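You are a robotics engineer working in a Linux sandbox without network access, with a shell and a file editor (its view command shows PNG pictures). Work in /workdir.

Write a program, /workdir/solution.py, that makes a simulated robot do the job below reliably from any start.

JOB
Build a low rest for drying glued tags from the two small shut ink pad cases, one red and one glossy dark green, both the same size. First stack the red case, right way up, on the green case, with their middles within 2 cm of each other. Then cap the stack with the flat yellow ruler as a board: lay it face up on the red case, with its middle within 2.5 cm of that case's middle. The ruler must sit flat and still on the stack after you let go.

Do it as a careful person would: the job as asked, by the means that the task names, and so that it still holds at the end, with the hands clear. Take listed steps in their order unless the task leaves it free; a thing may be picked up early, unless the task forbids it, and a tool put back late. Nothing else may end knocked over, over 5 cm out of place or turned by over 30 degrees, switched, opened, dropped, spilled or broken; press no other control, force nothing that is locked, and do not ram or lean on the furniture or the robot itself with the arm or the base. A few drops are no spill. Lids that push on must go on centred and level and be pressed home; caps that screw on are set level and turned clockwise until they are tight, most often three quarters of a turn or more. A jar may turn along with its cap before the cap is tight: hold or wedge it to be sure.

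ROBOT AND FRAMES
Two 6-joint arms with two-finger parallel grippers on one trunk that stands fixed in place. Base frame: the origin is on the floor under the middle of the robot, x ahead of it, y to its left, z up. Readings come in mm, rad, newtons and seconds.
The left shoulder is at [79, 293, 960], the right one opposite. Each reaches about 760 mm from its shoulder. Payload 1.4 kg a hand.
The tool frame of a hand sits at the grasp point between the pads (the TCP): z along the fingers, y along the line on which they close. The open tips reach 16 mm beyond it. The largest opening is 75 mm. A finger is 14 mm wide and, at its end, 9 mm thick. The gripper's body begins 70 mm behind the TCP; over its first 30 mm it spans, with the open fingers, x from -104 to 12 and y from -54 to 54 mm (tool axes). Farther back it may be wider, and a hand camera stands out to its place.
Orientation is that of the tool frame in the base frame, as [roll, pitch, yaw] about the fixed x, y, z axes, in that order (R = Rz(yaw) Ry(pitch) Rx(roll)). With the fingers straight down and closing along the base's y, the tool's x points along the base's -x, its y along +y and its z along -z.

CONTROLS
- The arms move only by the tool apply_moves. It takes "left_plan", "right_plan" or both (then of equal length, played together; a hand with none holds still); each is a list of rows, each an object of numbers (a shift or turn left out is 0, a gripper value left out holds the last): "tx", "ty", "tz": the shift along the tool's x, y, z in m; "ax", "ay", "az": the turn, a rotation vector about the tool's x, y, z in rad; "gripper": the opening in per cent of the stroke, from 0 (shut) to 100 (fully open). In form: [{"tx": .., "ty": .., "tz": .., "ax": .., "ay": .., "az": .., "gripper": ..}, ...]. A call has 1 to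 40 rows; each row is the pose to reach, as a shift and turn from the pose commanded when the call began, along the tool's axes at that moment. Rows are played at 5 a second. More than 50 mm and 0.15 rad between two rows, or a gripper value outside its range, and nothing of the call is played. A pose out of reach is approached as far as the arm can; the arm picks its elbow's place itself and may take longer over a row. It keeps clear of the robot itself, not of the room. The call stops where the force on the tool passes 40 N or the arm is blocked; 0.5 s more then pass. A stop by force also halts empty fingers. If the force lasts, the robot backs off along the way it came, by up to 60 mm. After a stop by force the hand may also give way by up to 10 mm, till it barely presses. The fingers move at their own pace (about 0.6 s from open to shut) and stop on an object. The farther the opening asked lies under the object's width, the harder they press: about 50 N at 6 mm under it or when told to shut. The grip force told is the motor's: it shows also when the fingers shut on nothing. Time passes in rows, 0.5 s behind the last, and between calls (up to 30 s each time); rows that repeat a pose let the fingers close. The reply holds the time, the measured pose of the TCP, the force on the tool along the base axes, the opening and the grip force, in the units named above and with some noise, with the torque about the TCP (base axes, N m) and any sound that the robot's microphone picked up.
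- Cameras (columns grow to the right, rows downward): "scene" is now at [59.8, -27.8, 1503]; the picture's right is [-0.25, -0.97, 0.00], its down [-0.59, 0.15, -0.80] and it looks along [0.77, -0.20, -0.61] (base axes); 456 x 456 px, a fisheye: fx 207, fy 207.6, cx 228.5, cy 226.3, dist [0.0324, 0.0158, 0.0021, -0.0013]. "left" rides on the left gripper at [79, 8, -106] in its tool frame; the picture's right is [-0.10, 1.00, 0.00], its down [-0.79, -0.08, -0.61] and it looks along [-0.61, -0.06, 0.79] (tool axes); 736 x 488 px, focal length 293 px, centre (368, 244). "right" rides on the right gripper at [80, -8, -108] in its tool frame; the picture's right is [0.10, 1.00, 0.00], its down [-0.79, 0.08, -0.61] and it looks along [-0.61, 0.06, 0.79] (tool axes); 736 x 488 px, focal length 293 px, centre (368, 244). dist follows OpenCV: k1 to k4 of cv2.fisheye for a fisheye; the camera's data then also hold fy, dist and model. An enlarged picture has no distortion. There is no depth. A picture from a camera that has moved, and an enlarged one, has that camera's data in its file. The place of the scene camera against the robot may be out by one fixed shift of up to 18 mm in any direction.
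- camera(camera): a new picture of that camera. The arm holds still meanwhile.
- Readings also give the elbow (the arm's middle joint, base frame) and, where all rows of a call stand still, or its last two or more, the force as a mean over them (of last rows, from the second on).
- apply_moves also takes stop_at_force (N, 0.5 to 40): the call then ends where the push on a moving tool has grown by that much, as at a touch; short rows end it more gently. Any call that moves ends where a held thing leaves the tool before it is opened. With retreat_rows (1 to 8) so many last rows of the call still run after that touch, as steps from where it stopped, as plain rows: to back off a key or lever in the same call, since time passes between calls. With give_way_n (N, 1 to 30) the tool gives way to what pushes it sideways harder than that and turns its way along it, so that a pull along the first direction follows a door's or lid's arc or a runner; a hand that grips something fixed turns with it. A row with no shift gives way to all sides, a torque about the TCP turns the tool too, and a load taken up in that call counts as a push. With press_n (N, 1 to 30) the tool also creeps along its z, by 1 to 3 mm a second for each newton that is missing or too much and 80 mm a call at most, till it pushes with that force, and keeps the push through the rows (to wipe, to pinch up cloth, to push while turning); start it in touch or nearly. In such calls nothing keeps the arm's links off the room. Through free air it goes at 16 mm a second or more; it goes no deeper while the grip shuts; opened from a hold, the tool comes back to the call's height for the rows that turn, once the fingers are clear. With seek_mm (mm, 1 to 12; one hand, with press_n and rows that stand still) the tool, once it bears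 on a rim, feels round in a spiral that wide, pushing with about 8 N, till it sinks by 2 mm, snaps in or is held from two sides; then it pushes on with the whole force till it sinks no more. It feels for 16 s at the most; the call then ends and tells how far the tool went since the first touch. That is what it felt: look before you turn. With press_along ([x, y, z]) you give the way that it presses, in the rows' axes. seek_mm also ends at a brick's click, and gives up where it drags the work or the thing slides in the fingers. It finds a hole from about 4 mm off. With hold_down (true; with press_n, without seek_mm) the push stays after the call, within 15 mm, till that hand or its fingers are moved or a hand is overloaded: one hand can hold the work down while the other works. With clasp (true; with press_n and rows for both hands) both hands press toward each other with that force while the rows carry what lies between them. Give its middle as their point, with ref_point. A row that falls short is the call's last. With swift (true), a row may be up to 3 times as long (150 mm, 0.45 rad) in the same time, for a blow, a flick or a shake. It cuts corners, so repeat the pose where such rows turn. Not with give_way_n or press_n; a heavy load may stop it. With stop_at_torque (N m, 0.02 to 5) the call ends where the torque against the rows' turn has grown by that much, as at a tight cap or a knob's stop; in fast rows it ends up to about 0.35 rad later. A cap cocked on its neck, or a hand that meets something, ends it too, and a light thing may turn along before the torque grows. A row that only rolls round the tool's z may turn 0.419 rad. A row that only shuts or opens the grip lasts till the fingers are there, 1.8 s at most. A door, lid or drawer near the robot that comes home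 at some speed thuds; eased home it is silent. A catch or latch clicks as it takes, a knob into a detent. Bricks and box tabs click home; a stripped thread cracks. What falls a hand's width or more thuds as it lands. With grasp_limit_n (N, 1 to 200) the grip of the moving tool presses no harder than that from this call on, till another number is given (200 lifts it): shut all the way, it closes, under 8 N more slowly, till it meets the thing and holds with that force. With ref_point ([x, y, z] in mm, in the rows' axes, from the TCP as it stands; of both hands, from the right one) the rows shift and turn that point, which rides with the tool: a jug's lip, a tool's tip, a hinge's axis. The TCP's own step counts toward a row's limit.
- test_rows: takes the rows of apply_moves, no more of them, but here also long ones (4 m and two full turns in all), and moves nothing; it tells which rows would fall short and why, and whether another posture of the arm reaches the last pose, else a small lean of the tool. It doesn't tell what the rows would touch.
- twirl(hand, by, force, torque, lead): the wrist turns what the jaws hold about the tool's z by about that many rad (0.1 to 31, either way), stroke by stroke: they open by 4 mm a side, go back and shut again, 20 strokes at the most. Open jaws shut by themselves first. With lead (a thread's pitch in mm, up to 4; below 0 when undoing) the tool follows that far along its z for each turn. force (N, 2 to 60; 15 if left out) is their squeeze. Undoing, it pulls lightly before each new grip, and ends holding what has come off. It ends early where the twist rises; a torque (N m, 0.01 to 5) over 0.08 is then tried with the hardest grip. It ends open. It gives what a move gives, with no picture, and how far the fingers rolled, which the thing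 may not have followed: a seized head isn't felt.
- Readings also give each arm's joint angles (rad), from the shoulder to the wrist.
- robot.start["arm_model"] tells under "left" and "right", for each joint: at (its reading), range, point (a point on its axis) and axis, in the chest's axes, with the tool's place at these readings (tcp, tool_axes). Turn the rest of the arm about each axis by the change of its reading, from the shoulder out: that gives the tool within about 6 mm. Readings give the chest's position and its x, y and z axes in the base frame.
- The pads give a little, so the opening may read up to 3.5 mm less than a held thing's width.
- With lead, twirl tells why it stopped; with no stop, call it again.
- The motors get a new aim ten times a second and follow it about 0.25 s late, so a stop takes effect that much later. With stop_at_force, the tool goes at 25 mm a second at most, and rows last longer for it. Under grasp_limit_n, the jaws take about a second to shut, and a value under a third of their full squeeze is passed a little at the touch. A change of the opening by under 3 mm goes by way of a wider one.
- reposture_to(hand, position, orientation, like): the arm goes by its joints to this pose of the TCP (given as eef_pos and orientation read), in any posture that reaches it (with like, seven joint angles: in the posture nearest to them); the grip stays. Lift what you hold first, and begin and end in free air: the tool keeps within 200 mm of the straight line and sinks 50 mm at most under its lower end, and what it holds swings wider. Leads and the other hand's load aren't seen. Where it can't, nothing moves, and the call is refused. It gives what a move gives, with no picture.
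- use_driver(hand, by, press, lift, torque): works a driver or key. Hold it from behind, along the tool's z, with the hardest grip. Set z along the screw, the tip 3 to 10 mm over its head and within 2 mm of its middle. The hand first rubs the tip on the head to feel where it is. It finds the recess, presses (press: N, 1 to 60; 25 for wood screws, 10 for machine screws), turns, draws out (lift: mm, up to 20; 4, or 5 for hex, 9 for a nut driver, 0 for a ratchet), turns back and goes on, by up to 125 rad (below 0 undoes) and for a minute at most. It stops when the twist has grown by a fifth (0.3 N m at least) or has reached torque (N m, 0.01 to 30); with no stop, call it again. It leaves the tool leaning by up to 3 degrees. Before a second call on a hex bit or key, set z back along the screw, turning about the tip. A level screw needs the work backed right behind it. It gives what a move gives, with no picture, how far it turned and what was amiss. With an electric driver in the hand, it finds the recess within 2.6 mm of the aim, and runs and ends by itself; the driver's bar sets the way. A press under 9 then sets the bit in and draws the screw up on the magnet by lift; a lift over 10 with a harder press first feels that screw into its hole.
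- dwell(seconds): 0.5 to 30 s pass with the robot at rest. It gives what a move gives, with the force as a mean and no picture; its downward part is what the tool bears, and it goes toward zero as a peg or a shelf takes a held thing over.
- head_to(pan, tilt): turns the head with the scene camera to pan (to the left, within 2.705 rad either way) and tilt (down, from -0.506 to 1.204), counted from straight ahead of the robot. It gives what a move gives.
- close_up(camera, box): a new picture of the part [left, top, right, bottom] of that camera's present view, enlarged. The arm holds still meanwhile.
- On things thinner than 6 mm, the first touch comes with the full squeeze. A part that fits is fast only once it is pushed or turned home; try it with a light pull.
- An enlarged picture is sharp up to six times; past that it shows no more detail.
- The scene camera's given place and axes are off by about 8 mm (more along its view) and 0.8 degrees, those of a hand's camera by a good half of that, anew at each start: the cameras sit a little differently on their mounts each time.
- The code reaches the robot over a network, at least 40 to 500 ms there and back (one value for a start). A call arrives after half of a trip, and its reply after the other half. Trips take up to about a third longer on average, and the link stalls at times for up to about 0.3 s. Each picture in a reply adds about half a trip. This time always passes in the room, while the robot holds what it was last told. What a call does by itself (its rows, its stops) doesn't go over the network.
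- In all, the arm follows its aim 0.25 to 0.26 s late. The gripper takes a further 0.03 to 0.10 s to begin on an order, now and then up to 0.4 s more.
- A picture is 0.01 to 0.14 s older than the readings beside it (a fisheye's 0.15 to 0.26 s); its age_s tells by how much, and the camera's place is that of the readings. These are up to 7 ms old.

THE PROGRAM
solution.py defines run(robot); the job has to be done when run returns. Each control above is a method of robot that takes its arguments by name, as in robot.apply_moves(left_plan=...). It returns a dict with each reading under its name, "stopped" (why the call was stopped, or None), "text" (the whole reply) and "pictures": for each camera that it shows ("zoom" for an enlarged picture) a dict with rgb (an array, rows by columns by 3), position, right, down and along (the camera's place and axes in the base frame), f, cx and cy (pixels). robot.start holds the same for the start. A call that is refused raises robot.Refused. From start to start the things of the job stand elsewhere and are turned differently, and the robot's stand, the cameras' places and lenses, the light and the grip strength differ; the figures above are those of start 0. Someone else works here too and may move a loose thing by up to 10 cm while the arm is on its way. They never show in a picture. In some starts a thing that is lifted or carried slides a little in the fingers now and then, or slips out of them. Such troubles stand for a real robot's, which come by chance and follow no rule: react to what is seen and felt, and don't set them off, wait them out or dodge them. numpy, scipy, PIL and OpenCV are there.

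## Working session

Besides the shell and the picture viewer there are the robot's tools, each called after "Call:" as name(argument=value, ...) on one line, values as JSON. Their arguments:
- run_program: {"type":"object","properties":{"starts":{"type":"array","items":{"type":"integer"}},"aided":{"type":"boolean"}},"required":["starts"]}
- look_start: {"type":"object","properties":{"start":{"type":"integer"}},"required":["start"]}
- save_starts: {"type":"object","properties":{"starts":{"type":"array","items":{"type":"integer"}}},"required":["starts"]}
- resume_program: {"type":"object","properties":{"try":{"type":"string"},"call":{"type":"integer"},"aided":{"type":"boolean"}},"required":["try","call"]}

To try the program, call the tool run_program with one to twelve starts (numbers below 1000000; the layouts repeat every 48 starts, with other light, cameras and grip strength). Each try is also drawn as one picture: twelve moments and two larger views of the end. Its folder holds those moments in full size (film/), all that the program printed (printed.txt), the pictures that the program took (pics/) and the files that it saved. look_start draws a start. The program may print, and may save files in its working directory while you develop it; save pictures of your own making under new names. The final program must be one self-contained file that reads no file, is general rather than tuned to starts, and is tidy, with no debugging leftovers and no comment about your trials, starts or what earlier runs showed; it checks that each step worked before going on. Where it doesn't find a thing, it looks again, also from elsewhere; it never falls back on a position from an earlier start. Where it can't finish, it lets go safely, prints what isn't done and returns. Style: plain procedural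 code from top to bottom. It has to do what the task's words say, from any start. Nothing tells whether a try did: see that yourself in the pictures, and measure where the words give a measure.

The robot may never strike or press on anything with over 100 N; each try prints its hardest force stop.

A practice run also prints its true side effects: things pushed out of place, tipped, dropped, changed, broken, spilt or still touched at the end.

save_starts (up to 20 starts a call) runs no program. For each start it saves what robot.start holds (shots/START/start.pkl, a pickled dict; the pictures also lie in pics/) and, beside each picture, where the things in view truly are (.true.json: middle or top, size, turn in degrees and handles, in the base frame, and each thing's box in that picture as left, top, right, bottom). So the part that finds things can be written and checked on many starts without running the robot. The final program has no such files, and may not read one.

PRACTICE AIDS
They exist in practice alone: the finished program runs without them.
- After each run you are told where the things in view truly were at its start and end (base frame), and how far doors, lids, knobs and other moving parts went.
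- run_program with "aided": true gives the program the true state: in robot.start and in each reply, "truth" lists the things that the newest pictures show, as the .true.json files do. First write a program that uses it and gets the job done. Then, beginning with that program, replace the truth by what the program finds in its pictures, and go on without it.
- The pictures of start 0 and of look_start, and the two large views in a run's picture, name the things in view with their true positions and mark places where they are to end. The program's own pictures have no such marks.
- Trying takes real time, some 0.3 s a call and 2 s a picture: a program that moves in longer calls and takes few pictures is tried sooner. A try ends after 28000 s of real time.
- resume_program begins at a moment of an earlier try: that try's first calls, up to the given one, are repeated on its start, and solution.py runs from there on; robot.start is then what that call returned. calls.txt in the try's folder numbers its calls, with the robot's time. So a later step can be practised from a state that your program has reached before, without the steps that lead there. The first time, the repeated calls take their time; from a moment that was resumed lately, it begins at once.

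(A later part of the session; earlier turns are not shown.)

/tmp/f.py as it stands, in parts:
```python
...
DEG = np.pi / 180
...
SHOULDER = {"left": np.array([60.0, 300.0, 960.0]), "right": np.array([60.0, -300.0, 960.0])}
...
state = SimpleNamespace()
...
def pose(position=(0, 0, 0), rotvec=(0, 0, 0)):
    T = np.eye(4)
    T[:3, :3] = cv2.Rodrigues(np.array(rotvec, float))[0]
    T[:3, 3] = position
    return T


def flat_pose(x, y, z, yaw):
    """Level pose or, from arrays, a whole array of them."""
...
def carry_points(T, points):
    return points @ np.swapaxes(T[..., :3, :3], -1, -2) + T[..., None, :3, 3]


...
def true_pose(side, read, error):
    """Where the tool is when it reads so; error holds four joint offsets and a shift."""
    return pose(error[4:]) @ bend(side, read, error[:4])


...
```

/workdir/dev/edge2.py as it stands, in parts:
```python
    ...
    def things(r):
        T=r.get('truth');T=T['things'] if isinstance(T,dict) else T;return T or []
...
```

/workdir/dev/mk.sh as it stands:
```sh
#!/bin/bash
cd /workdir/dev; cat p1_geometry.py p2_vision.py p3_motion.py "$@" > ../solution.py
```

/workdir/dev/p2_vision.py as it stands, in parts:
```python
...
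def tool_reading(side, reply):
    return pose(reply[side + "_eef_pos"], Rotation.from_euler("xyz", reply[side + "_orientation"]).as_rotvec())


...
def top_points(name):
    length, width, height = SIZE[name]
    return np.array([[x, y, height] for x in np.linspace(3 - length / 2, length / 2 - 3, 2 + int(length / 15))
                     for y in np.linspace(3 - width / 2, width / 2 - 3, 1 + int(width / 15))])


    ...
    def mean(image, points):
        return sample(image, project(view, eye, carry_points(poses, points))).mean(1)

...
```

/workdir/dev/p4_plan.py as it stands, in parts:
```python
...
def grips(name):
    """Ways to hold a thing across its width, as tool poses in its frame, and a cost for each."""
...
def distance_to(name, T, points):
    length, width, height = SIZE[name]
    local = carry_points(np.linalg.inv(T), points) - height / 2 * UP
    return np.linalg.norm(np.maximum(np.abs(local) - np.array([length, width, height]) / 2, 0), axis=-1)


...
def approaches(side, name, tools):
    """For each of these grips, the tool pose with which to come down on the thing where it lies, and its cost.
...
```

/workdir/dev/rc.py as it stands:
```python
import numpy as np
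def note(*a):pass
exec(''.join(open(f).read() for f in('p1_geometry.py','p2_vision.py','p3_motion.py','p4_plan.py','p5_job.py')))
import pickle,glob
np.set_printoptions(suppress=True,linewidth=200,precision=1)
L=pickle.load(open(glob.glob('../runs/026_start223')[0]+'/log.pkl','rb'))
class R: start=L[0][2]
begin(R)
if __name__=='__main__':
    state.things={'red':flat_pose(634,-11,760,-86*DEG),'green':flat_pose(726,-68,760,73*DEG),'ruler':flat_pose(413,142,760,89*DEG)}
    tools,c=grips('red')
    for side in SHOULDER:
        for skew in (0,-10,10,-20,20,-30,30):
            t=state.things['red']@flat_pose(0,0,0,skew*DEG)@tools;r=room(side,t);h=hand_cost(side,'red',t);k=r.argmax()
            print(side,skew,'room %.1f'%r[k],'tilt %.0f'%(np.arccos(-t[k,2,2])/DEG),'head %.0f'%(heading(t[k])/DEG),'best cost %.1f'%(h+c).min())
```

```bash
cd /workdir; for s in 36 84; do echo == $s; grep -v -e '^\S* face' -e 'lower' runs/029_start$s/notes.txt | sed -n 4,48p | cut -c1-190; done
```

```text
== 36
[8] SURVEY [] gaps [108.9, 276.4]
[10]    truth ink p [634.0, -11.0, 768.0] -86.0 0 | ink p [726.0, -68.0, 768.0] 73.0 0 | ruler [413.0, 142.0, 761.0] 89.0 0
[10] look left red True [642.7 -16.7 760. ] 93 moved [0.9 0.6] 0.1  err [-0.2 -0.1 -2.5  2.6] [  5.  -11.2   0.3] 0.9s
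[13]    truth ink p [634.0, -11.0, 768.0] -86.0 0 | ink p [726.0, -68.0, 768.0] 73.0 0 | ruler [413.0, 142.0, 761.0] 89.0 0
[13] look right red True [643.1 -16.7 760. ] 93 moved [-0.  -0.5] 0.1  err [-0.4 -1.4 -1.1  2.8] [  3.  -13.1  -1.5] 0.9s
[14] plan left cost 17.1 tilt 50 back 8 skew 18 final False goal [540. -40. 760.] 90
[17]    truth ink p [634.0, -11.0, 768.0] -86.0 0 | ink p [726.0, -68.0, 768.0] 73.0 0 | ruler [413.0, 142.0, 761.0] 89.0 0
[17] look left red True [642.2 -17.  760. ] 94 moved [-0.2  0.9] 0.6  err [-1.   0.8 -3.8  1.8] [  8.9 -10.6   0.6] 0.8s
[17] plan left cost 16.0 tilt 50 back 8 skew 14 final False goal [540. -40. 760.] 90
[19]    truth ink p [634.0, -11.0, 768.0] -86.0 0 | ink p [726.0, -68.0, 768.0] 73.0 0 | ruler [413.0, 142.0, 761.0] 89.0 0
[19] look left red True [643.4 -16.3 760. ] 94 moved [ 0.6 -1.2] -0.0  err [-1.1  0.8 -3.7  1.6] [  9.1 -10.7  -0.4] 0.9s
[25]    truth ink p [634.0, -11.0, 768.0] -86.0 0 | ink p [726.0, -68.0, 768.0] 73.0 0 | ruler [413.0, 142.0, 761.0] 89.0 0
[25] look left red True [643.6 -18.  760. ] 94 moved [-1.7 -0.1] -0.0  err [-1.1  0.8 -3.7  1.7] [  8.9 -10.4  -0.7] 0.6s
[25] down False True [ 1.5 -2.7  0.6] [-2.4  0.6  2. ]
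[26] width 55.50
[27]    truth ink p [640.0, -16.0, 773.0] -74.0 0 | ink p [726.0, -68.0, 768.0] 73.0 0 | ruler [413.0, 142.0, 761.0] 89.0 0
[27] hold True [-6.6  0.  -0.9] [ 0.  -2.1 -0. ] red sunk 0.2
[30]   rise [ -0.    0.9 -14. ] [ 0.3  0.1 -0.1]
[32]    truth ink p [638.0, -14.0, 817.0] -74.0 0 | ink p [726.0, -68.0, 768.0] 73.0 0 | ruler [413.0, 142.0, 761.0] 89.0 0
[32] hold True [ 1.2 -0.  -0.6] [-0.  -1.4  0. ] red sunk 0.2
[32] plan left cost 12.9 tilt 52 back 18 skew 0 final False goal [540. -80. 760.] 90
[34]    truth ink p [538.0, -69.0, 791.0] -90.0 1 | ink p [726.0, -68.0, 768.0] 73.0 0 | ruler [413.0, 142.0, 761.0] 89.0 0
[34] hold True [ 0.  -0.  -0.7] [-0.  -0.8  0. ] red sunk 0.7
[45] down True [-1.3  1.8  0.5]
[47]    truth ink p [534.0, -73.0, 770.0] -91.0 3 | ink p [726.0, -68.0, 768.0] 73.0 0 | ruler [413.0, 142.0, 761.0] 89.0 0
[47] hold True [-0.1  0.   0. ] [0.  0.1 0. ] red sunk 0.7
[52]   rise [ -0.1  -0.4 -12.6] [ 0.1  0.2 -0.2]
[54]    truth ink p [534.0, -72.0, 768.0] -91.0 0 | ink p [726.0, -68.0, 768.0] 73.0 0 | ruler [413.0, 142.0, 761.0] 89.0 0
[54] look left red True [541.7 -79.2 760. ] 89 moved [ 1.4 -0.4] -0.5  err [-0.9  0.8 -3.8  1.4] [  7.6 -10.8  -0.7] 0.7s
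[60] look scene ruler True [420.2 139.2 760. ] 89 moved [-4.1 -1.8] 0.2  err [ 0.6  0.2 -0.1] [ -2.5   1.1 -17.8] 0.3s
[61] look scene red True [541.4 -75.7 760. ] 89 moved [0.5 0.7] -0.7  err [ 0.7  0.2 -0.3] [ -2.1   1.1 -18.1] 0.5s
[61] SURVEY [] gaps [192.7, 246.2]
[61] plan right cost 3.5 tilt 50 back 22 skew 0 final True goal [734.1 -74.5 780. ] 22
[64]    truth ink p [534.0, -72.0, 768.0] -91.0 0 | ink p [726.0, -68.0, 768.0] 73.0 0 | ruler [413.0, 142.0, 761.0] 89.0 0
[64] look right red True [542.4 -77.1 760. ] 89 moved [-1.4 -1.1] 0.2  err [-0.3 -1.2 -0.9  2.9] [ 4.1 -8.1  1. ] 0.6s
[64] plan right cost 3.2 tilt 50 back 22 skew 0 final True goal [733.6 -75.4 780. ] 21
[66]    truth ink p [534.0, -72.0, 768.0] -91.0 0 | ink p [726.0, -68.0, 768.0] 73.0 0 | ruler [413.0, 142.0, 761.0] 89.0 0
[66] look right red True [542.5 -78.1 760. ] 89 moved [-0.9 -0.1] -0.3  err [-0.4 -1.2 -1.   2.9] [ 2.4 -5.7  0.5] 0.5s
[75]    truth ink p [534.0, -72.0, 768.0] -91.0 0 | ink p [726.0, -68.0, 768.0] 73.0 0 | ruler [413.0, 142.0, 761.0] 89.0 0
[75] look right red True [542.6 -77.5 760. ] 89 moved [ 0.6 -0.1] -0.0  err [-0.4 -1.3 -1.   2.8] [ 3.  -5.8  0.4] 0.5s
[75] down False True [-1.9  0.1 -0.5] [0.3 1.9 0.4]
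[76] width 55.10
[77]    truth ink p [535.0, -71.0, 768.0] -90.0 0 | ink p [726.0, -68.0, 768.0] 73.0 0 | ruler [413.0, 142.0, 761.0] 89.0 0
[77] hold True [-0.2  0.   1.6] [ 0.   0.2 -0. ] red sunk -1.7
[80]   rise [  3.   1. -11.] [ 0.5 -0.2 -0.5]
== 84
[8] SURVEY [] gaps [109.2, 274.1]
[8] plan right cost 10.7 tilt 50 back 8 skew -18 final True goal [713.8 -69.6 780. ] 22
[10]    truth ink p [634.0, -11.0, 768.0] -86.0 0 | ink p [726.0, -68.0, 768.0] 73.0 0 | ruler [413.0, 142.0, 761.0] 89.0 0
[10] look right red True [621.3 -12.  760. ] 93 moved [ 0.3 -0.5] -0.0  err [-0.1 -1.1 -2.1  2.2] [-15.  -14.1  -2.7] 0.9s
[15] look scene ruler True [398.6 143.7 760. ] 89 moved [-2.3 -1.5] 0.1  err [ 0.1  0.4 -0.2] [-3.1  4.   2.7] 0.5s
[16] look scene green True [713.8 -68.8 760. ] 72 moved [0.1 0.6] 0.0  err [ 0.2  0.4 -0.2] [-3.   4.8  1.9] 0.6s
[16] SURVEY [] gaps [109.3, 270.9]
[16] plan left cost 14.1 tilt 50 back 4 skew 14 final False goal [500. -80. 760.] 90
[18]    truth ink p [634.0, -11.0, 768.0] -86.0 0 | ink p [726.0, -68.0, 768.0] 73.0 0 | ruler [413.0, 142.0, 761.0] 89.0 0
[18] look left red True [621.6 -11.2 760. ] 93 moved [ 0.  -0.8] -0.2  err [-0.3  0.8 -3.9  1.4] [-10.8 -13.3  -0.7] 0.9s
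[20]    truth ink p [634.0, -11.0, 768.0] -86.0 0 | ink p [726.0, -68.0, 768.0] 73.0 0 | ruler [413.0, 142.0, 761.0] 89.0 0
[20] look left red True [622.2 -10.6 760. ] 93 moved [ 0.5 -0.7] 0.4  err [-0.5  1.  -3.9  1.5] [-12.1 -13.4   0.7] 0.7s
[20] plan left cost 15.8 tilt 50 back 8 skew 14 final False goal [500. -80. 760.] 90
[22]    truth ink p [634.0, -11.0, 768.0] -86.0 0 | ink p [726.0, -68.0, 768.0] 73.0 0 | ruler [413.0, 142.0, 761.0] 89.0 0
[22] look left red True [622.1 -10.  760. ] 94 moved [0.6 0.1] 0.2  err [-0.5  0.9 -3.7  1.6] [-11.  -12.6  -1. ] 0.6s
[31]    truth ink p [634.0, -11.0, 768.0] -86.0 0 | ink p [726.0, -68.0, 768.0] 73.0 0 | ruler [413.0, 142.0, 761.0] 89.0 0
[31] look left red True [622.1 -10.6 760. ] 94 moved [-0.6 -0. ] 0.0  err [-0.5  0.8 -3.7  1.6] [-11.5 -12.5  -1.4] 0.6s
[31] down False True [-0.3 -0.9  1.8] [-1.9 -0.5 -0.6]
[32] width 56.30
[33]    truth ink p [638.0, -16.0, 768.0] -75.0 0 | ink p [726.0, -68.0, 768.0] 73.0 0 | ruler [413.0, 142.0, 761.0] 89.0 0
[33] hold True [-9.   0.  -1.3] [ 0.  -2.2 -0. ] red sunk 0.6
[36]   rise [  0.7  -0.5 -14. ] [-0.1 -0.3  0.3]
[38]    truth ink p [637.0, -15.0, 802.0] -75.0 1 | ink p [726.0, -68.0, 768.0] 73.0 0 | ruler [413.0, 142.0, 761.0] 89.0 0
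[38] hold True [-0.1 -0.  -1.7] [ 0.  -2.4 -0. ] red sunk 1.0
[38] plan left cost 13.7 tilt 53 back 18 skew 0 final False goal [500. -80. 760.] 90
[40]    truth ink p [512.0, -72.0, 789.0] -92.0 1 | ink p [726.0, -68.0, 768.0] 73.0 0 | ruler [413.0, 142.0, 761.0] 89.0 0
[40] hold True [ 0.1  0.  -1. ] [-0.  -1.4 -0. ] red sunk 1.5
[51] down True [-0.6  2.2  0.2]
[53]    truth ink p [510.0, -77.0, 770.0] -93.0 3 | ink p [726.0, -68.0, 768.0] 73.0 0 | ruler [413.0, 142.0, 761.0] 89.0 0
[53] hold True [-0.8  0.  -0.2] [ 0.  -0.3  0. ] red sunk 1.7
[58]   rise [  4.5  -2.7 -13.1] [-0.7 -0.5  0.7]
[60]    truth ink p [512.0, -77.0, 768.0] -93.0 0 | ink p [726.0, -68.0, 768.0] 73.0 0 | ruler [413.0, 142.0, 761.0] 89.0 0
[60] look left red True [500.1 -80.7 760. ] 88 moved [3.1 0.8] -1.6  err [-0.3  0.9 -3.9  1.1] [-12.5 -15.3  -1.2] 0.5s
[66] look scene ruler True [398.6 142.9 760. ] 89 moved [-0.9 -0. ] 0.0  err [ 0.2  0.4 -0.2] [-2.3  4.7  2.3] 0.3s
[67] look scene red True [498.5 -77.5 760. ] 87 moved [-0.3  1.7] -0.5  err [ 0.2  0.5 -0.3] [-3.8  3.8  1.5] 0.3s
[67] SURVEY [] gaps [216.8, 241.4]
[67] plan right cost 3.7 tilt 50 back 26 skew 0 final True goal [715.1 -68.2 780. ] 23
[70]    truth ink p [512.0, -77.0, 768.0] -93.0 0 | ink p [726.0, -68.0, 768.0] 73.0 0 | ruler [413.0, 142.0, 761.0] 89.0 0
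[70] look right red True [499.2 -78.4 760. ] 87 moved [-0.9 -0.7] -0.1  err [ 0.  -0.8 -1.1  2.7] [-15.3  -7.   -0.3] 0.4s
[70] plan right cost 3.4 tilt 50 back 22 skew 0 final True goal [715.1 -69.6 780. ] 18
[72]    truth ink p [512.0, -77.0, 768.0] -93.0 0 | ink p [726.0, -68.0, 768.0] 73.0 0 | ruler [413.0, 142.0, 761.0] 89.0 0
[72] look right red True [499.6 -79.4 760. ] 87 moved [-0.9 -0.5] -0.1  err [ 0.2 -0.7 -0.9  2.7] [-15.1  -6.6   0. ] 0.4s
[81]    truth ink p [512.0, -77.0, 768.0] -93.0 0 | ink p [726.0, -68.0, 768.0] 73.0 0 | ruler [413.0, 142.0, 761.0] 89.0 0
[81] look right red True [499.8 -79.1 760. ] 87 moved [ 0.3 -0.2] 0.0  err [ 0.2 -0.8 -1.   2.5] [-15.6  -6.4  -0.1] 0.4s
[81] down False True [ 1. -0.  0.] [-0. -1.  0.]
```

```bash
cd /workdir/dev; cat > mc.py <<'E'
from rc import *
LAY=pickle.load(open('lay.pkl','rb'))
for k,(r,g,u) in {36:((634,-11,-86),(726,-68,73),(413,142,89))}.items():
    LAY[k]={n:np.array([p[0],p[1],0,p[2]]) for n,p in zip(('red','green','ruler'),(r,g,u))}
# measured arm errors
E=[]
for d in glob.glob('../runs/02[569]_*'):
    S=pickle.load(open(d+'/snap.pkl','rb'));b=S[-1][5]
    for s in SHOULDER:
        if b['sighted'][s]: E.append(b['error'][s])
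E=np.array(E);print(len(E),'mean',E.mean(0)[:4]/DEG,E.mean(0)[4:],'sd',E.std(0)[:4]/DEG,E.std(0)[4:])
rng=np.random.default_rng(0);tools,c=grips('red')
def errs():
    for s in SHOULDER:
        e=E[rng.integers(len(E))].copy();e[4:]=rng.normal(0,3,3);e[0]*=0.5;state.error[s]=e
def ok(): return min((approaches(s,'red',tools)[1]).min() for s in SHOULDER)<np.inf
def lay(k):
    state.things={n:flat_pose(p[0],p[1],760,p[3]*DEG) for n,p in LAY[k].items()}
bad=[]
if __name__=='__main__':
  for k in sorted(LAY):
    if LAY[k]['red'][0]<500: continue
    a=b=n=0
    for i in range(60):
        lay(k);errs();a+=not ok()
    while n<150:
        lay(k);errs();d,w=rng.uniform(50,100),rng.uniform(0,2*np.pi)
        T=pose((d*np.cos(w),d*np.sin(w),0))@state.things['red']@flat_pose(0,0,0,rng.normal(0,3*DEG));state.things['red']=T
        pts=carry_points(T,top_points('red')*[1.08,1.1,0])
        if min(distance_to(o,state.things[o],pts).min() for o in('green','ruler'))<15: continue
        n+=1
        if not ok(): b+=1;bad.append((k,dict(state.things),dict(state.error)))
    print(k,'as laid %.0f%%'%(a/.6),'moved %.0f%%'%(b/1.5))
  pickle.dump(bad,open('bad.pkl','wb'))
E
OMP_NUM_THREADS=1 python mc.py
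```

```text
39 mean [ 0.2  0.7 -0.1 -0.5] [-0.4 -2.  -2.6] sd [0.6 2.  1.7 2.3] [11.9 12.8  2.1]
3 as laid 0% moved 0%
4 as laid 0% moved 0%
5 as laid 0% moved 0%
6 as laid 0% moved 0%
10 as laid 0% moved 0%
14 as laid 0% moved 0%
15 as laid 0% moved 0%
16 as laid 0% moved 0%
21 as laid 0% moved 3%
24 as laid 0% moved 0%
29 as laid 0% moved 5%
36 as laid 0% moved 16%
```

```bash
cd /workdir; grep -E '^\[(2[0-5])\]' runs/029_start36/notes.txt | grep lower| cut -c1-190; grep -E '^\[(2[2-9]|3[01])\]' runs/029_start84/notes.txt | grep lower| cut -c1-190
cd dev; cat > hv.py <<'E'
from rc import *
import re
# miss across the pads and in height at the hover picture and after the drop to 14 mm, red grips
out=[]
for d in sorted(glob.glob('../runs/02[569]_*')):
    N=open(d+'/notes.txt').read().split('\n');L=pickle.load(open(d+'/log.pkl','rb'));S=pickle.load(open(d+'/snap.pkl','rb'))
    for i,(k,name,ok,eye,poses,bef,cam,g) in enumerate(S):
        if name=='red' and g is not None and cam!='scene' and ok and L[k+1][0]=='apply_moves' and L[k+2][0]=='apply_moves' and i+1<len(S) and S[i+1][7] is not None and S[i+1][1]=='red':
            e=S[i+1][5]['error'][cam];T=poses['red'];row=[]
            for j in (k,k+1,k+2,S[i+1][0]):
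                H=np.linalg.inv(T)@true_pose(cam,tool_reading(cam,L[j][2]),e)
                t=np.arccos(-H[2,2]);low=H[2,3]-14*np.cos(t)-6*abs(np.sin(t));row+=[H[1,3],low]
            out.append(row)
out=np.array(out);print(len(out));print('mean',out.mean(0));print('sd',out.std(0));print('min',out.min(0));print('max',out.max(0))
E
python hv.py
```

```text
[21]   lower [ -0.2   0.4 -13.6] lag 2.55 [0.1 0.1 0.1] [1.4, 0.1, 0.9]
[22]   lower [ 1.3 -0.3 -8.5] lag 0.55 [-0.  -0.2  0.4] [2.6, -2.0, 0.7]
[23]   lower [ -2.2   0.7 -10.8] lag 5.75 [ 0.1  0.3 -0.6] [5.4, -2.3, -0.4]
[24]   lower [ 1.3 -0.4  0.4] lag -2.35 [-0.4 -0.1 -0.1] [6.7, -3.6, -0.3]
[24]   lower [ -0.9   1.1 -14.8] lag 3.79 [-0.1  0.1 -0.1] [-6.2, 1.5, 0.3]
[25]   lower [-0.5  0.3 -8.3] lag 0.29 [ 0.   0.  -0.1] [3.6, -0.9, 0.3]
[26]   lower [ 0.9 -0.3 -3.6] lag -1.41 [-0.1 -0.1  0.1] [-1.4, -0.6, -0.4]
[27]   lower [ 0.7 -0.5 -3.7] lag 0.49 [-0.1 -0.1  0.1] [-5.9, 0.5, 0.1]
[28]   lower [-1.   0.1 -6. ] lag 4.63 [ 0.1  0.2 -0.2] [-8.1, 2.1, 1.2]
[29]   lower [-0.7 -0.1 -1.8] lag 3.42 [ 0.1  0.2 -0.2] [2.0, -1.2, 0.5]
[30]   lower [-0.1  0.1  1.7] lag 1.42 [ 0.   0.2 -0.1] [1.0, -0.1, 0.5]Traceback (most recent call last):
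  File "/workdir/dev/hv.py", line 11, in <module>
    H=np.linalg.inv(T)@true_pose(cam,tool_reading(cam,L[j][2]),e)
                                     ~~~~~~~~~~~~^^^^^^^^^^^^^
  File "<string>", line 207, in tool_reading
KeyError: 'right_eef_pos'
```

```bash
cd /workdir/dev; sed -i 's/for j in (k,k+1,k+2,S\[i+1\]\[0\]):/for j in (k-1,k+1,k+2,S[i+1][0]-1):/' hv.py; python hv.py
```

```text
35
mean [-1.9 39.9 -1.6 23.8 -0.5 20.4  0.3  2.9]
sd [2.4 2.9 2.1 2.9 1.1 2.4 0.9 0.9]
min [-6.4 35.3 -6.  14.8 -2.3 16.6 -1.5  0.5]
max [ 3.1 47.2  3.1 31.4  1.4 27.6  2.5  4.1]
```

```bash
cd /workdir/dev; python final.py; grep -n "def approaches" -A 14 ../solution.py; grep -c note ../solution.py; md5sum ../solution.py
```

```text
attrs never read set()
1487 lines; 0 over 120
1058:def approaches(side, name, tools):
1059-    """For each of these grips, the tool pose with which to come down on the thing where it lies, and its cost.
1060-
1061-    Where the wrist can't stand square to a case it comes a little askew, and the pads turn the case as they shut.
1062-    """
1063-    skews = DEG * np.array([0, -6, 6, -10, 10, -14, 14, -18, 18] if name == "red" else [0])[:, None]
1064-    skewed = flat_pose(0, 0, 0, skews) @ tools
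1065-    skewed[..., 3] = tools[..., 3]
1066-    overlap = SIZE[name][0] / 2 + 10 - np.abs(tools[:, 0, 3]) - SIZE[name][1] / 2 * np.tan(np.abs(skews))
1067-    costs = hand_cost(side, name, state.things[name] @ skewed)
1068-    costs += np.where(skews == 0, 0, 3 + (skews / (9 * DEG)) ** 2 + penalty(overlap - 8, 5.0))
1069-    return skewed[costs.argmin(0), np.arange(len(tools))], costs.min(0)
1070-
1071-
1072-def goals_on(side, support):
0
b8c9c35516be9d2728d39e2d4f3669bb  ../solution.py
```

Call:
run_program(starts=[40,41,42,43,44,45,46,47])

```text
start 40: the program ran to its end; ended at 270 s after 201 calls; force stops 0; side effects: none; picture: runs/030_start40/film.png
truly, at the start (base frame, mm): ink pad middle [383.0, -18.0, 768.0], turned 76.0 degrees; ink pad middle [735.0, -132.0, 768.0], turned -61.0 degrees; ruler middle [448.0, 183.0, 761.0], turned -60.0 degrees; red ink pad lid middle [385.0, -19.0, 778.0], turned to -0.0 degrees (shut 0.0, open 150.0); card scrap middle [410.0, 361.0, 760.0], turned -31.0 degrees; black card strip middle [529.0, 282.0, 760.0]; gift tag middle [301.0, 470.0, 760.0], turned 53.0 degrees; patterned paper strip middle [601.0, 245.0, 761.0]
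truly, at the end (base frame, mm): ink pad middle [737.0, -131.0, 788.0], turned 14.0 degrees; ink pad middle [735.0, -132.0, 768.0], turned -60.0 degrees; ruler middle [734.0, -135.0, 801.0], turned -157.0 degrees; gift tag middle [301.0, 470.0, 760.0], turned 53.0 degrees; gift tag middle [240.0, 523.0, 760.0], turned 40.0 degrees; card scrap middle [410.0, 361.0, 760.0], turned -31.0 degrees; journal card middle [385.0, 541.0, 760.0], turned -49.0 degrees; gift tag middle [191.0, 587.0, 760.0], turned 57.0 degrees; journal card middle [322.0, 612.0, 760.0], turned -40.0 degrees; corner rounder lever middle [517.0, 510.0, 809.0], turned to -0.0 degrees (shut 0.0, open 16.0); corner rounder middle [506.0, 499.0, 783.0], turned -45.0 degrees; journal card middle [247.0, 672.0, 760.0], turned -52.0 degrees; rubber stamp middle [414.0, 682.0, 773.0], turned -50.0 degrees; patterned paper strip middle [601.0, 245.0, 761.0]
truly, parts that move: red ink pad lid turns from 0 (shut) to 150 (open) degrees: -0 at the start, -0 to -0 on the way, -0 at the end; corner rounder lever turns from 0 (shut) to 16 (open) degrees: -0 at the start, -0 to -0 on the way, -0 at the end; embosser lever turns from 0 (shut) to 28 (open) degrees: -0 at the start, -0 to -0 on the way, -0 at the end; corner rounder punch slides from 0 (shut) to 7 (open) mm: -0 at the start, -0 to -0 on the way, -0 at the end; green ink pad lid turns from 0 (shut) to 150 (open) degrees: -0 at the start, -0 to -0 on the way, -0 at the end; punch pliers handle turns from 0 (shut) to 19 (open) degrees: -0 at the start, -0 to -0 on the way, -0 at the end; finished flipbook cover turns from 0 (shut) to 160 (open) degrees: -0 at the start, -0 to -0 on the way, -0 at the end; finished flipbook flap turns from -8 (shut)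 to 150 (open) degrees: -0 at the start, -0 to -0 on the way, -0 at the end
The red case lies on the green one, and the ruler on top.

start 41: the program ran to its end; ended at 173 s after 142 calls; force stops 0; side effects: none; picture: runs/030_start41/film.png
truly, at the start (base frame, mm): ink pad middle [520.0, -11.0, 768.0], turned 42.0 degrees; ink pad middle [711.0, 4.0, 768.0], turned -45.0 degrees; ruler middle [409.0, 233.0, 761.0], turned -161.0 degrees; red ink pad lid middle [522.0, -13.0, 778.0], turned to -0.0 degrees (shut 0.0, open 150.0); card scrap middle [410.0, 431.0, 760.0], turned -31.0 degrees; black card strip middle [529.0, 352.0, 760.0]; patterned paper strip middle [601.0, 316.0, 761.0]; gift tag middle [301.0, 541.0, 760.0], turned 53.0 degrees; white chenille tie middle [628.0, 454.0, 763.0]; green ink pad lid middle [709.0, 2.0, 778.0], turned to -0.0 degrees (shut 0.0, open 150.0); corner rounder lever middle [517.0, 580.0, 809.0], turned to -0.0 degrees (shut 0.0, open 16.0); journal card middle [385.0, 612.0, 760.0], turned -49.0 degrees; corner rounder middle [506.0, 569.0, 783.0], turned -45.0 degrees; white chenille tie middle [654.0, 464.0, 777.0]; corner rounder punch middle [523.0, 587.0, 791.0], slid to -0.0 (shut 0.0, open 7.0)
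truly, at the end (base frame, mm): ink pad middle [710.0, 4.0, 788.0], turned 25.0 degrees; ink pad middle [711.0, 4.0, 768.0], turned -45.0 degrees; ruler middle [713.0, 4.0, 801.0], turned -154.0 degrees; gift tag middle [301.0, 541.0, 760.0], turned 53.0 degrees; card scrap middle [410.0, 431.0, 760.0], turned -31.0 degrees; gift tag middle [240.0, 594.0, 760.0], turned 40.0 degrees; journal card middle [385.0, 612.0, 760.0], turned -49.0 degrees; corner rounder lever middle [517.0, 580.0, 809.0], turned to -0.0 degrees (shut 0.0, open 16.0); journal card middle [322.0, 682.0, 760.0], turned -40.0 degrees; corner rounder punch middle [523.0, 587.0, 791.0], slid to -0.0 (shut 0.0, open 7.0); corner rounder middle [506.0, 569.0, 783.0], turned -45.0 degrees; journal card middle [247.0, 742.0, 760.0], turned -52.0 degrees; rubber stamp middle [467.0, 700.0, 773.0], turned -41.0 degrees; rubber stamp middle [414.0, 753.0, 773.0], turned -50.0 degrees; patterned paper strip middle [601.0, 316.0, 761.0]
truly, parts that move: red ink pad lid turns from 0 (shut) to 150 (open) degrees: -0 at the start, -0 to -0 on the way, -0 at the end; green ink pad lid turns from 0 (shut) to 150 (open) degrees: -0 at the start, -0 to -0 on the way, -0 at the end; corner rounder lever turns from 0 (shut) to 16 (open) degrees: -0 at the start, -0 to -0 on the way, -0 at the end; corner rounder punch slides from 0 (shut) to 7 (open) mm: -0 at the start, -0 to -0 on the way, -0 at the end; punch pliers handle turns from 0 (shut) to 19 (open) degrees: -0 at the start, -0 to -0 on the way, -0 at the end; finished flipbook cover turns from 0 (shut) to 160 (open) degrees: -0 at the start, -0 to -0 on the way, -0 at the end
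The red case lies on the green one, and the ruler on top.

start 42: the program ran to its end; ended at 179 s after 118 calls; force stops 0; side effects: none; picture: runs/030_start42/film.png
truly, at the start (base frame, mm): ink pad middle [499.0, -120.0, 768.0], turned 118.0 degrees; ink pad middle [602.0, -176.0, 768.0], turned 51.0 degrees; ruler middle [361.0, 202.0, 761.0], turned -58.0 degrees; red ink pad lid middle [500.0, -119.0, 778.0], turned to -0.0 degrees (shut 0.0, open 150.0); green ink pad lid middle [603.0, -177.0, 778.0], turned to -0.0 degrees (shut 0.0, open 150.0); black card strip middle [458.0, 282.0, 760.0]; card scrap middle [339.0, 361.0, 760.0], turned -31.0 degrees; patterned paper strip middle [531.0, 245.0, 761.0]
truly, at the end (base frame, mm): ink pad middle [604.0, -176.0, 788.0], turned 140.0 degrees; ink pad middle [602.0, -176.0, 768.0], turned 51.0 degrees; ruler middle [605.0, -181.0, 801.0], turned -45.0 degrees; gift tag middle [230.0, 470.0, 760.0], turned 53.0 degrees; corner rounder lever middle [446.0, 510.0, 809.0], turned to -0.0 degrees (shut 0.0, open 16.0); card scrap middle [339.0, 361.0, 760.0], turned -31.0 degrees; journal card middle [315.0, 541.0, 760.0], turned -49.0 degrees; gift tag middle [170.0, 523.0, 760.0], turned 40.0 degrees; corner rounder middle [435.0, 499.0, 783.0], turned -45.0 degrees; journal card middle [251.0, 612.0, 760.0], turned -40.0 degrees; rubber stamp middle [396.0, 629.0, 773.0], turned -41.0 degrees; rubber stamp middle [343.0, 682.0, 773.0], turned -50.0 degrees; journal card middle [177.0, 672.0, 760.0], turned -52.0 degrees; embosser lever middle [578.0, 641.0, 834.0], turned to -0.0 degrees (shut 0.0, open 28.0); finished flipbook cover middle [597.0, 394.0, 772.0], turned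 to -0.0 degrees (shut 0.0, open 160.0); patterned paper strip middle [531.0, 245.0, 761.0]
truly, parts that move: red ink pad lid turns from 0 (shut) to 150 (open) degrees: -0 at the start, -0 to 0.1 on the way, -0 at the end; green ink pad lid turns from 0 (shut) to 150 (open) degrees: -0 at the start, -0 to -0 on the way, -0 at the end; corner rounder lever turns from 0 (shut) to 16 (open) degrees: -0 at the start, -0 to -0 on the way, -0 at the end; finished flipbook cover turns from 0 (shut) to 160 (open) degrees: -0 at the start, -0 to -0 on the way, -0 at the end; finished flipbook flap turns from -8 (shut) to 150 (open) degrees: -0 at the start, -0 to -0 on the way, -0 at the end; punch pliers handle turns from 0 (shut) to 19 (open) degrees: -0 at the start, -0 to -0 on the way, -0 at the end; closure flap turns from 0 (shut) to 178 (open) degrees: 163 at the start, 163 to 163 on the way, 163 at the end; black flipbook cover turns from 0 (shut) to 178 (open) degrees: -0 at the start, -0 to -0 on the way, -0 at the end
The red case lies on the green one, and the ruler on top.

start 43: the program ran to its end; ended at 144 s after 127 calls; force stops 0; side effects: none; picture: runs/030_start43/film.png
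truly, at the start (base frame, mm): ink pad middle [455.0, -93.0, 768.0], turned 11.0 degrees; ink pad middle [633.0, -63.0, 768.0], turned 132.0 degrees; ruler middle [396.0, 129.0, 761.0], turned -57.0 degrees; red ink pad lid middle [455.0, -95.0, 778.0], turned to -0.0 degrees (shut 0.0, open 150.0); green ink pad lid middle [634.0, -62.0, 778.0], turned to -0.0 degrees (shut 0.0, open 150.0); card scrap middle [445.0, 325.0, 760.0], turned -31.0 degrees; black card strip middle [564.0, 246.0, 760.0]; gift tag middle [336.0, 435.0, 760.0], turned 53.0 degrees
truly, at the end (base frame, mm): ink pad middle [641.0, -62.0, 788.0], turned 13.0 degrees; ink pad middle [634.0, -65.0, 768.0], turned 132.0 degrees; ruler middle [642.0, -67.0, 801.0], turned -132.0 degrees; gift tag middle [276.0, 488.0, 760.0], turned 40.0 degrees; gift tag middle [336.0, 435.0, 760.0], turned 53.0 degrees; gift tag middle [226.0, 552.0, 760.0], turned 57.0 degrees; journal card middle [357.0, 576.0, 760.0], turned -40.0 degrees; journal card middle [421.0, 506.0, 760.0], turned -49.0 degrees; journal card middle [283.0, 636.0, 760.0], turned -52.0 degrees; card scrap middle [445.0, 325.0, 760.0], turned -31.0 degrees; corner rounder lever middle [552.0, 474.0, 809.0], turned to -0.0 degrees (shut 0.0, open 16.0); rubber stamp middle [502.0, 594.0, 773.0], turned -41.0 degrees; corner rounder middle [541.0, 463.0, 783.0], turned -45.0 degrees; pencil middle [368.0, 792.0, 764.0], turned 43.0 degrees
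truly, parts that move: red ink pad lid turns from 0 (shut) to 150 (open) degrees: -0 at the start, -0 to -0 on the way, -0 at the end; green ink pad lid turns from 0 (shut) to 150 (open) degrees: -0 at the start, -0 to -0 on the way, -0 at the end; corner rounder lever turns from 0 (shut) to 16 (open) degrees: -0 at the start, -0 to -0 on the way, -0 at the end; corner rounder punch slides from 0 (shut) to 7 (open) mm: -0 at the start, -0 to -0 on the way, -0 at the end; punch pliers handle turns from 0 (shut) to 19 (open) degrees: -0 at the start, -0 to -0 on the way, -0 at the end
The red case lies on the green one, and the ruler on top.

start 44: the program ran to its end; ended at 142 s after 108 calls; force stops 0; side effects: none; picture: runs/030_start44/film.png
truly, at the start (base frame, mm): ink pad middle [414.0, -95.0, 768.0], turned 82.0 degrees; ink pad middle [553.0, 4.0, 768.0], turned -118.0 degrees; ruler middle [321.0, 68.0, 761.0], turned 69.0 degrees; red ink pad lid middle [416.0, -96.0, 778.0], turned to -0.0 degrees (shut 0.0, open 150.0); green ink pad lid middle [551.0, 5.0, 778.0], turned to -0.0 degrees (shut 0.0, open 150.0); black card strip middle [458.0, 282.0, 760.0]; card scrap middle [339.0, 361.0, 760.0], turned -31.0 degrees; patterned paper strip middle [531.0, 245.0, 761.0]
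truly, at the end (base frame, mm): ink pad middle [553.0, 4.0, 788.0], turned 48.0 degrees; ink pad middle [553.0, 4.0, 768.0], turned -118.0 degrees; ruler middle [553.0, 2.0, 801.0], turned 58.0 degrees; gift tag middle [230.0, 470.0, 760.0], turned 53.0 degrees; corner rounder lever middle [446.0, 510.0, 809.0], turned to -0.0 degrees (shut 0.0, open 16.0); journal card middle [315.0, 541.0, 760.0], turned -49.0 degrees; card scrap middle [339.0, 361.0, 760.0], turned -31.0 degrees; gift tag middle [170.0, 523.0, 760.0], turned 40.0 degrees; corner rounder middle [435.0, 499.0, 783.0], turned -45.0 degrees; journal card middle [251.0, 612.0, 760.0], turned -40.0 degrees; rubber stamp middle [396.0, 629.0, 773.0], turned -41.0 degrees; rubber stamp middle [343.0, 682.0, 773.0], turned -50.0 degrees; black card strip middle [458.0, 282.0, 760.0]; finished flipbook cover middle [597.0, 394.0, 772.0], turned to -0.0 degrees (shut 0.0, open 160.0); patterned paper strip middle [531.0, 245.0, 761.0]; finished flipbook middle [607.0, 387.0, 768.0], turned -45.0 degrees
truly, parts that move: red ink pad lid turns from 0 (shut) to 150 (open) degrees: -0 at the start, -0 to -0 on the way, -0 at the end; green ink pad lid turns from 0 (shut) to 150 (open) degrees: -0 at the start, -0 to -0 on the way, -0 at the end; corner rounder lever turns from 0 (shut) to 16 (open) degrees: -0 at the start, -0 to -0 on the way, -0 at the end; finished flipbook cover turns from 0 (shut) to 160 (open) degrees: -0 at the start, -0 to -0 on the way, -0 at the end; finished flipbook flap turns from -8 (shut) to 150 (open) degrees: -0 at the start, -0 to -0 on the way, -0 at the end; corner rounder punch slides from 0 (shut) to 7 (open) mm: -0 at the start, -0 to -0 on the way, -0 at the end; punch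 pliers handle turns from 0 (shut) to 19 (open) degrees: -0 at the start, -0 to -0 on the way, -0 at the end
The red case lies on the green one, and the ruler on top.

start 45: the program ran to its end; ended at 174 s after 140 calls; force stops 0; side effects: none; picture: runs/030_start45/film.png
truly, at the start (base frame, mm): ink pad middle [470.0, 32.0, 768.0], turned -135.0 degrees; ink pad middle [605.0, -119.0, 768.0], turned 18.0 degrees; ruler middle [475.0, 164.0, 761.0], turned 132.0 degrees; red ink pad lid middle [469.0, 33.0, 778.0], turned to -0.0 degrees (shut 0.0, open 150.0); black card strip middle [529.0, 352.0, 760.0]; card scrap middle [410.0, 431.0, 760.0], turned -31.0 degrees; patterned paper strip middle [601.0, 316.0, 761.0]; gift tag middle [300.0, 541.0, 760.0], turned 53.0 degrees; white chenille tie middle [628.0, 454.0, 763.0]; green ink pad lid middle [606.0, -120.0, 778.0], turned to -0.0 degrees (shut 0.0, open 150.0); white chenille tie middle [654.0, 464.0, 777.0]; corner rounder lever middle [516.0, 580.0, 809.0], turned to -0.0 degrees (shut 0.0, open 16.0); corner rounder middle [505.0, 569.0, 783.0], turned -45.0 degrees; finished flipbook cover middle [668.0, 465.0, 772.0], turned to -0.0 degrees (shut 0.0, open 160.0); finished flipbook middle [677.0, 458.0, 768.0], turned -45.0 degrees; finished flipbook flap middle [694.0, 452.0, 770.0], turned to -0.0 degrees (shut -8.0, open 150.0)
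truly, at the end (base frame, mm): ink pad middle [607.0, -120.0, 788.0], turned -136.0 degrees; ink pad middle [605.0, -119.0, 768.0], turned 18.0 degrees; ruler middle [609.0, -121.0, 801.0], turned 144.0 degrees; gift tag middle [300.0, 541.0, 760.0], turned 53.0 degrees; card scrap middle [410.0, 431.0, 760.0], turned -31.0 degrees; gift tag middle [240.0, 594.0, 760.0], turned 40.0 degrees; journal card middle [385.0, 612.0, 760.0], turned -49.0 degrees; corner rounder lever middle [516.0, 580.0, 809.0], turned to -0.0 degrees (shut 0.0, open 16.0); journal card middle [321.0, 682.0, 760.0], turned -40.0 degrees; corner rounder middle [505.0, 569.0, 783.0], turned -45.0 degrees; rubber stamp middle [466.0, 700.0, 773.0], turned -41.0 degrees; journal card middle [247.0, 743.0, 760.0], turned -52.0 degrees; rubber stamp middle [413.0, 753.0, 773.0], turned -50.0 degrees; patterned paper strip middle [601.0, 316.0, 761.0]; finished flipbook cover middle [668.0, 465.0, 772.0], turned to -0.0 degrees (shut 0.0, open 160.0)
truly, parts that move: red ink pad lid turns from 0 (shut) to 150 (open) degrees: -0 at the start, -0 to -0 on the way, -0 at the end; green ink pad lid turns from 0 (shut) to 150 (open) degrees: -0 at the start, -0 to -0 on the way, -0 at the end; corner rounder lever turns from 0 (shut) to 16 (open) degrees: -0 at the start, -0 to -0 on the way, -0 at the end; finished flipbook cover turns from 0 (shut) to 160 (open) degrees: -0 at the start, -0 to -0 on the way, -0 at the end; finished flipbook flap turns from -8 (shut) to 150 (open) degrees: -0 at the start, -0 to -0 on the way, -0 at the end; punch pliers handle turns from 0 (shut) to 19 (open) degrees: -0 at the start, -0 to -0 on the way, -0 at the end; corner rounder punch slides from 0 (shut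) to 7 (open) mm: -0 at the start, -0 to -0 on the way, -0 at the end; closure flap turns from 0 (shut) to 178 (open) degrees: 163 at the start, 163 to 163 on the way, 163 at the end
The red case lies on the green one, and the ruler on top.

start 46: the program ran to its end; ended at 68 s after 43 calls; force stops 0; side effects: none; picture: runs/030_start46/film.png
truly, at the start (base frame, mm): ink pad middle [350.0, -408.0, 768.0], turned 28.0 degrees; ink pad middle [496.0, -586.0, 768.0], turned -83.0 degrees; ruler middle [462.0, -98.0, 761.0], turned -68.0 degrees; red ink pad lid middle [351.0, -410.0, 778.0], turned to -0.0 degrees (shut 0.0, open 150.0); green ink pad lid middle [494.0, -586.0, 778.0], turned to -0.0 degrees (shut 0.0, open 150.0); card scrap middle [595.0, 15.0, 760.0], turned -76.0 degrees; black card strip middle [623.0, -125.0, 760.0]; gift tag middle [595.0, 170.0, 760.0], turned 8.0 degrees
truly, at the end (base frame, mm): ink pad middle [350.0, -408.0, 768.0], turned 28.0 degrees; ink pad middle [496.0, -586.0, 768.0], turned -83.0 degrees; ruler middle [462.0, -98.0, 761.0], turned -68.0 degrees; red ink pad lid middle [351.0, -410.0, 778.0], turned to -0.0 degrees (shut 0.0, open 150.0); green ink pad lid middle [494.0, -586.0, 778.0], turned to -0.0 degrees (shut 0.0, open 150.0); gift tag middle [600.0, 330.0, 760.0], turned 12.0 degrees
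truly, parts that move: red ink pad lid turns from 0 (shut) to 150 (open) degrees: -0 at the start, -0 to -0 on the way, -0 at the end; green ink pad lid turns from 0 (shut) to 150 (open) degrees: -0 at the start, -0 to -0 on the way, -0 at the end; finished flipbook cover turns from 0 (shut) to 160 (open) degrees: -0 at the start, -0 to -0 on the way, -0 at the end; finished flipbook flap turns from -8 (shut) to 150 (open) degrees: -0 at the start, -0 to -0 on the way, -0 at the end; corner rounder lever turns from 0 (shut) to 16 (open) degrees: -0 at the start, -0 to -0 on the way, -0 at the end; punch pliers handle turns from 0 (shut) to 19 (open) degrees: -0 at the start, -0 to -0 on the way, -0 at the end; closure flap turns from 0 (shut) to 178 (open) degrees: 163 at the start, 163 to 163 on the way, 163 at the end; corner rounder punch slides from 0 (shut) to 7 (open) mm: -0 at the start, -0 to -0 on the way, -0 at the end
The cases are not stacked and the ruler is not in place: could not lay the red case on the green case.

start 47: the program ran to its end; ended at 139 s after 113 calls; force stops 0; side effects: none; picture: runs/030_start47/film.png
truly, at the start (base frame, mm): ink pad middle [405.0, -13.0, 768.0], turned 130.0 degrees; ink pad middle [634.0, -45.0, 768.0], turned -117.0 degrees; ruler middle [369.0, 127.0, 761.0], turned 47.0 degrees; red ink pad lid middle [407.0, -12.0, 778.0], turned to -0.0 degrees (shut 0.0, open 150.0); card scrap middle [410.0, 361.0, 760.0], turned -31.0 degrees; black card strip middle [529.0, 282.0, 760.0]; patterned paper strip middle [601.0, 245.0, 761.0]; gift tag middle [300.0, 470.0, 760.0], turned 53.0 degrees; green ink pad lid middle [632.0, -44.0, 778.0], turned to -0.0 degrees (shut 0.0,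 open 150.0)
truly, at the end (base frame, mm): ink pad middle [638.0, -45.0, 788.0], turned -162.0 degrees; ink pad middle [634.0, -45.0, 768.0], turned -117.0 degrees; ruler middle [637.0, -46.0, 801.0], turned 38.0 degrees; gift tag middle [300.0, 470.0, 760.0], turned 53.0 degrees; gift tag middle [240.0, 523.0, 760.0], turned 40.0 degrees; journal card middle [385.0, 541.0, 760.0], turned -49.0 degrees; card scrap middle [410.0, 361.0, 760.0], turned -31.0 degrees; journal card middle [321.0, 612.0, 760.0], turned -40.0 degrees; gift tag middle [191.0, 587.0, 760.0], turned 57.0 degrees; corner rounder lever middle [516.0, 510.0, 809.0], turned to -0.0 degrees (shut 0.0, open 16.0); journal card middle [247.0, 672.0, 760.0], turned -52.0 degrees; corner rounder middle [505.0, 499.0, 783.0], turned -45.0 degrees; rubber stamp middle [466.0, 630.0, 773.0], turned -41.0 degrees; rubber stamp middle [413.0, 683.0, 773.0], turned -50.0 degrees; pencil middle [364.0, 810.0, 764.0], turned 47.0 degrees
truly, parts that move: red ink pad lid turns from 0 (shut) to 150 (open) degrees: -0 at the start, -0 to -0 on the way, -0 at the end; green ink pad lid turns from 0 (shut) to 150 (open) degrees: -0 at the start, -0 to -0 on the way, -0 at the end; corner rounder lever turns from 0 (shut) to 16 (open) degrees: -0 at the start, -0 to -0 on the way, -0 at the end; punch pliers handle turns from 0 (shut) to 19 (open) degrees: -0 at the start, -0 to -0 on the way, -0 at the end; corner rounder punch slides from 0 (shut) to 7 (open) mm: -0 at the start, -0 to -0 on the way, -0 at the end
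The red case lies on the green one, and the ruler on top.
```

View /workdir/runs/030_start46/film.png

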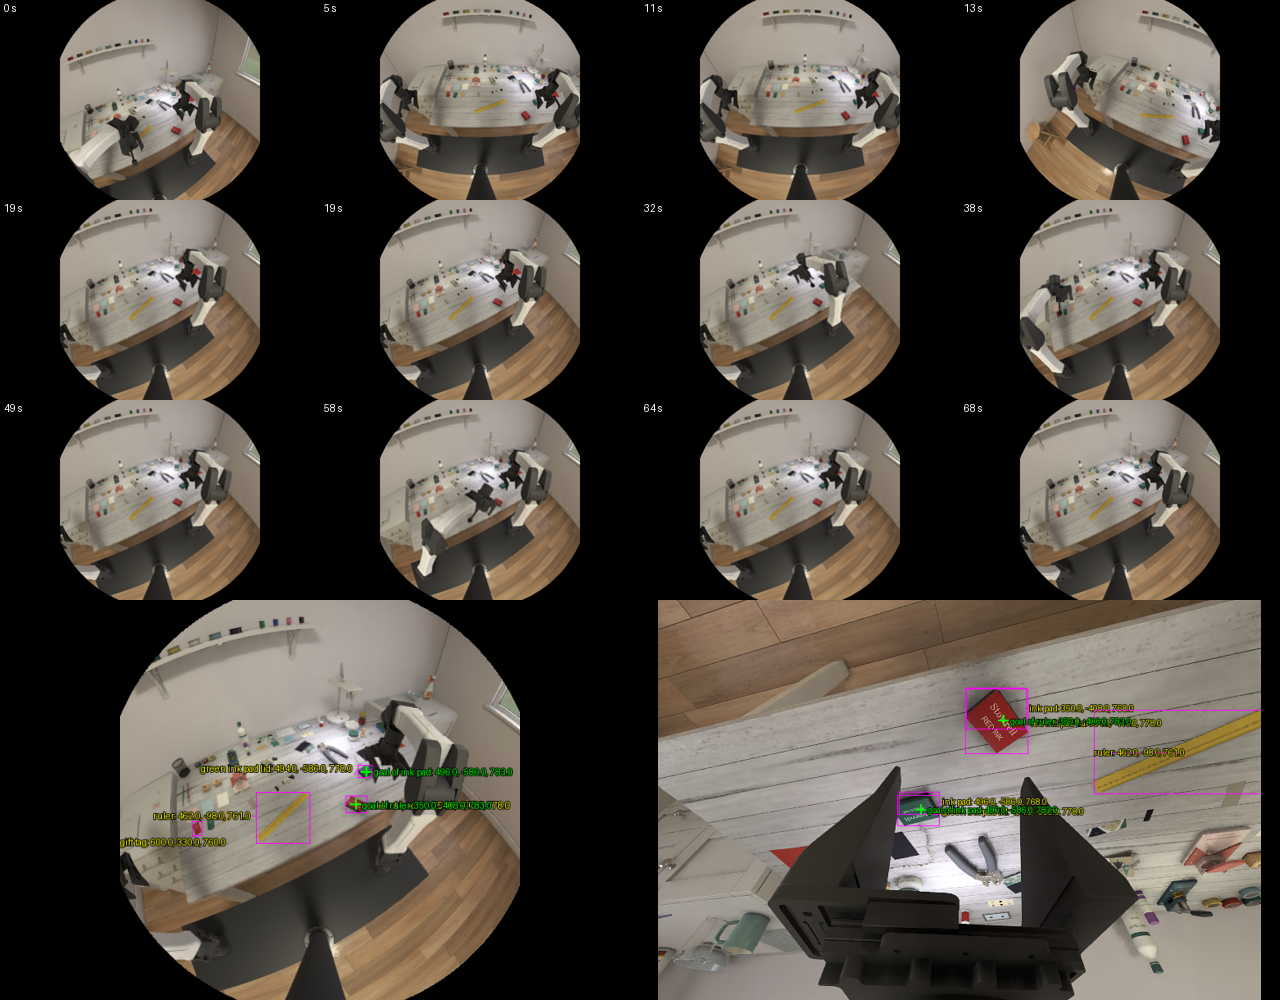

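```bash
cd /workdir; cat runs/030_start46/calls.txt | cut -c1-120; ls runs/030_start46/pics | head -60; cd dev; ./mk.sh p4_plan.py p5_job.py dbg.py
```

```text
1 3.5 s apply_moves
2 4.9 s head_to
3 4.9 s camera
4 5.0 s close_up
5 5.3 s close_up
6 6.2 s close_up
7 6.9 s close_up
8 8.3 s close_up
9 9.2 s close_up
10 9.7 s close_up
11 10.9 s close_up
12 12.6 s head_to
13 12.7 s camera
14 12.8 s close_up
15 13.4 s close_up
16 13.9 s close_up
17 14.8 s close_up
18 15.8 s close_up
19 16.3 s close_up
20 17.0 s close_up
21 19.1 s head_to
22 19.2 s camera
23 19.3 s close_up
24 20.0 s close_up
25 24.8 s apply_moves
26 24.8 s camera
27 28.8 s apply_moves
28 28.9 s camera
29 31.6 s apply_moves
30 31.7 s camera
31 35.2 s apply_moves
32 38.5 s apply_moves
33 38.5 s camera
34 42.5 s apply_moves
35 42.6 s camera
36 49.2 s apply_moves
37 57.6 s apply_moves
38 58.4 s apply_moves
39 58.4 s camera
40 64.0 s apply_moves
41 65.6 s apply_moves
42 65.7 s camera
43 68.3 s apply_moves
000_left.json
000_left.png
000_right.json
000_right.png
000_scene.json
000_scene.png
003_scene.json
003_scene.png
004_zoom.json
004_zoom.png
005_zoom.json
005_zoom.png
006_zoom.json
006_zoom.png
007_zoom.json
007_zoom.png
008_zoom.json
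008_zoom.png
009_zoom.json
009_zoom.png
010_zoom.json
010_zoom.png
011_zoom.json
011_zoom.png
014_scene.json
014_scene.png
015_zoom.json
015_zoom.png
016_zoom.json
016_zoom.png
017_zoom.json
017_zoom.png
018_zoom.json
018_zoom.png
019_zoom.json
019_zoom.png
020_zoom.json
020_zoom.png
021_zoom.json
021_zoom.png
024_scene.json
024_scene.png
025_zoom.json
025_zoom.png
026_zoom.json
026_zoom.png
029_right.json
029_right.png
031_right.json
031_right.png
034_right.json
034_right.png
038_left.json
038_left.png
040_left.json
040_left.png
046_left.json
046_left.png
050_right.json
050_right.png
```

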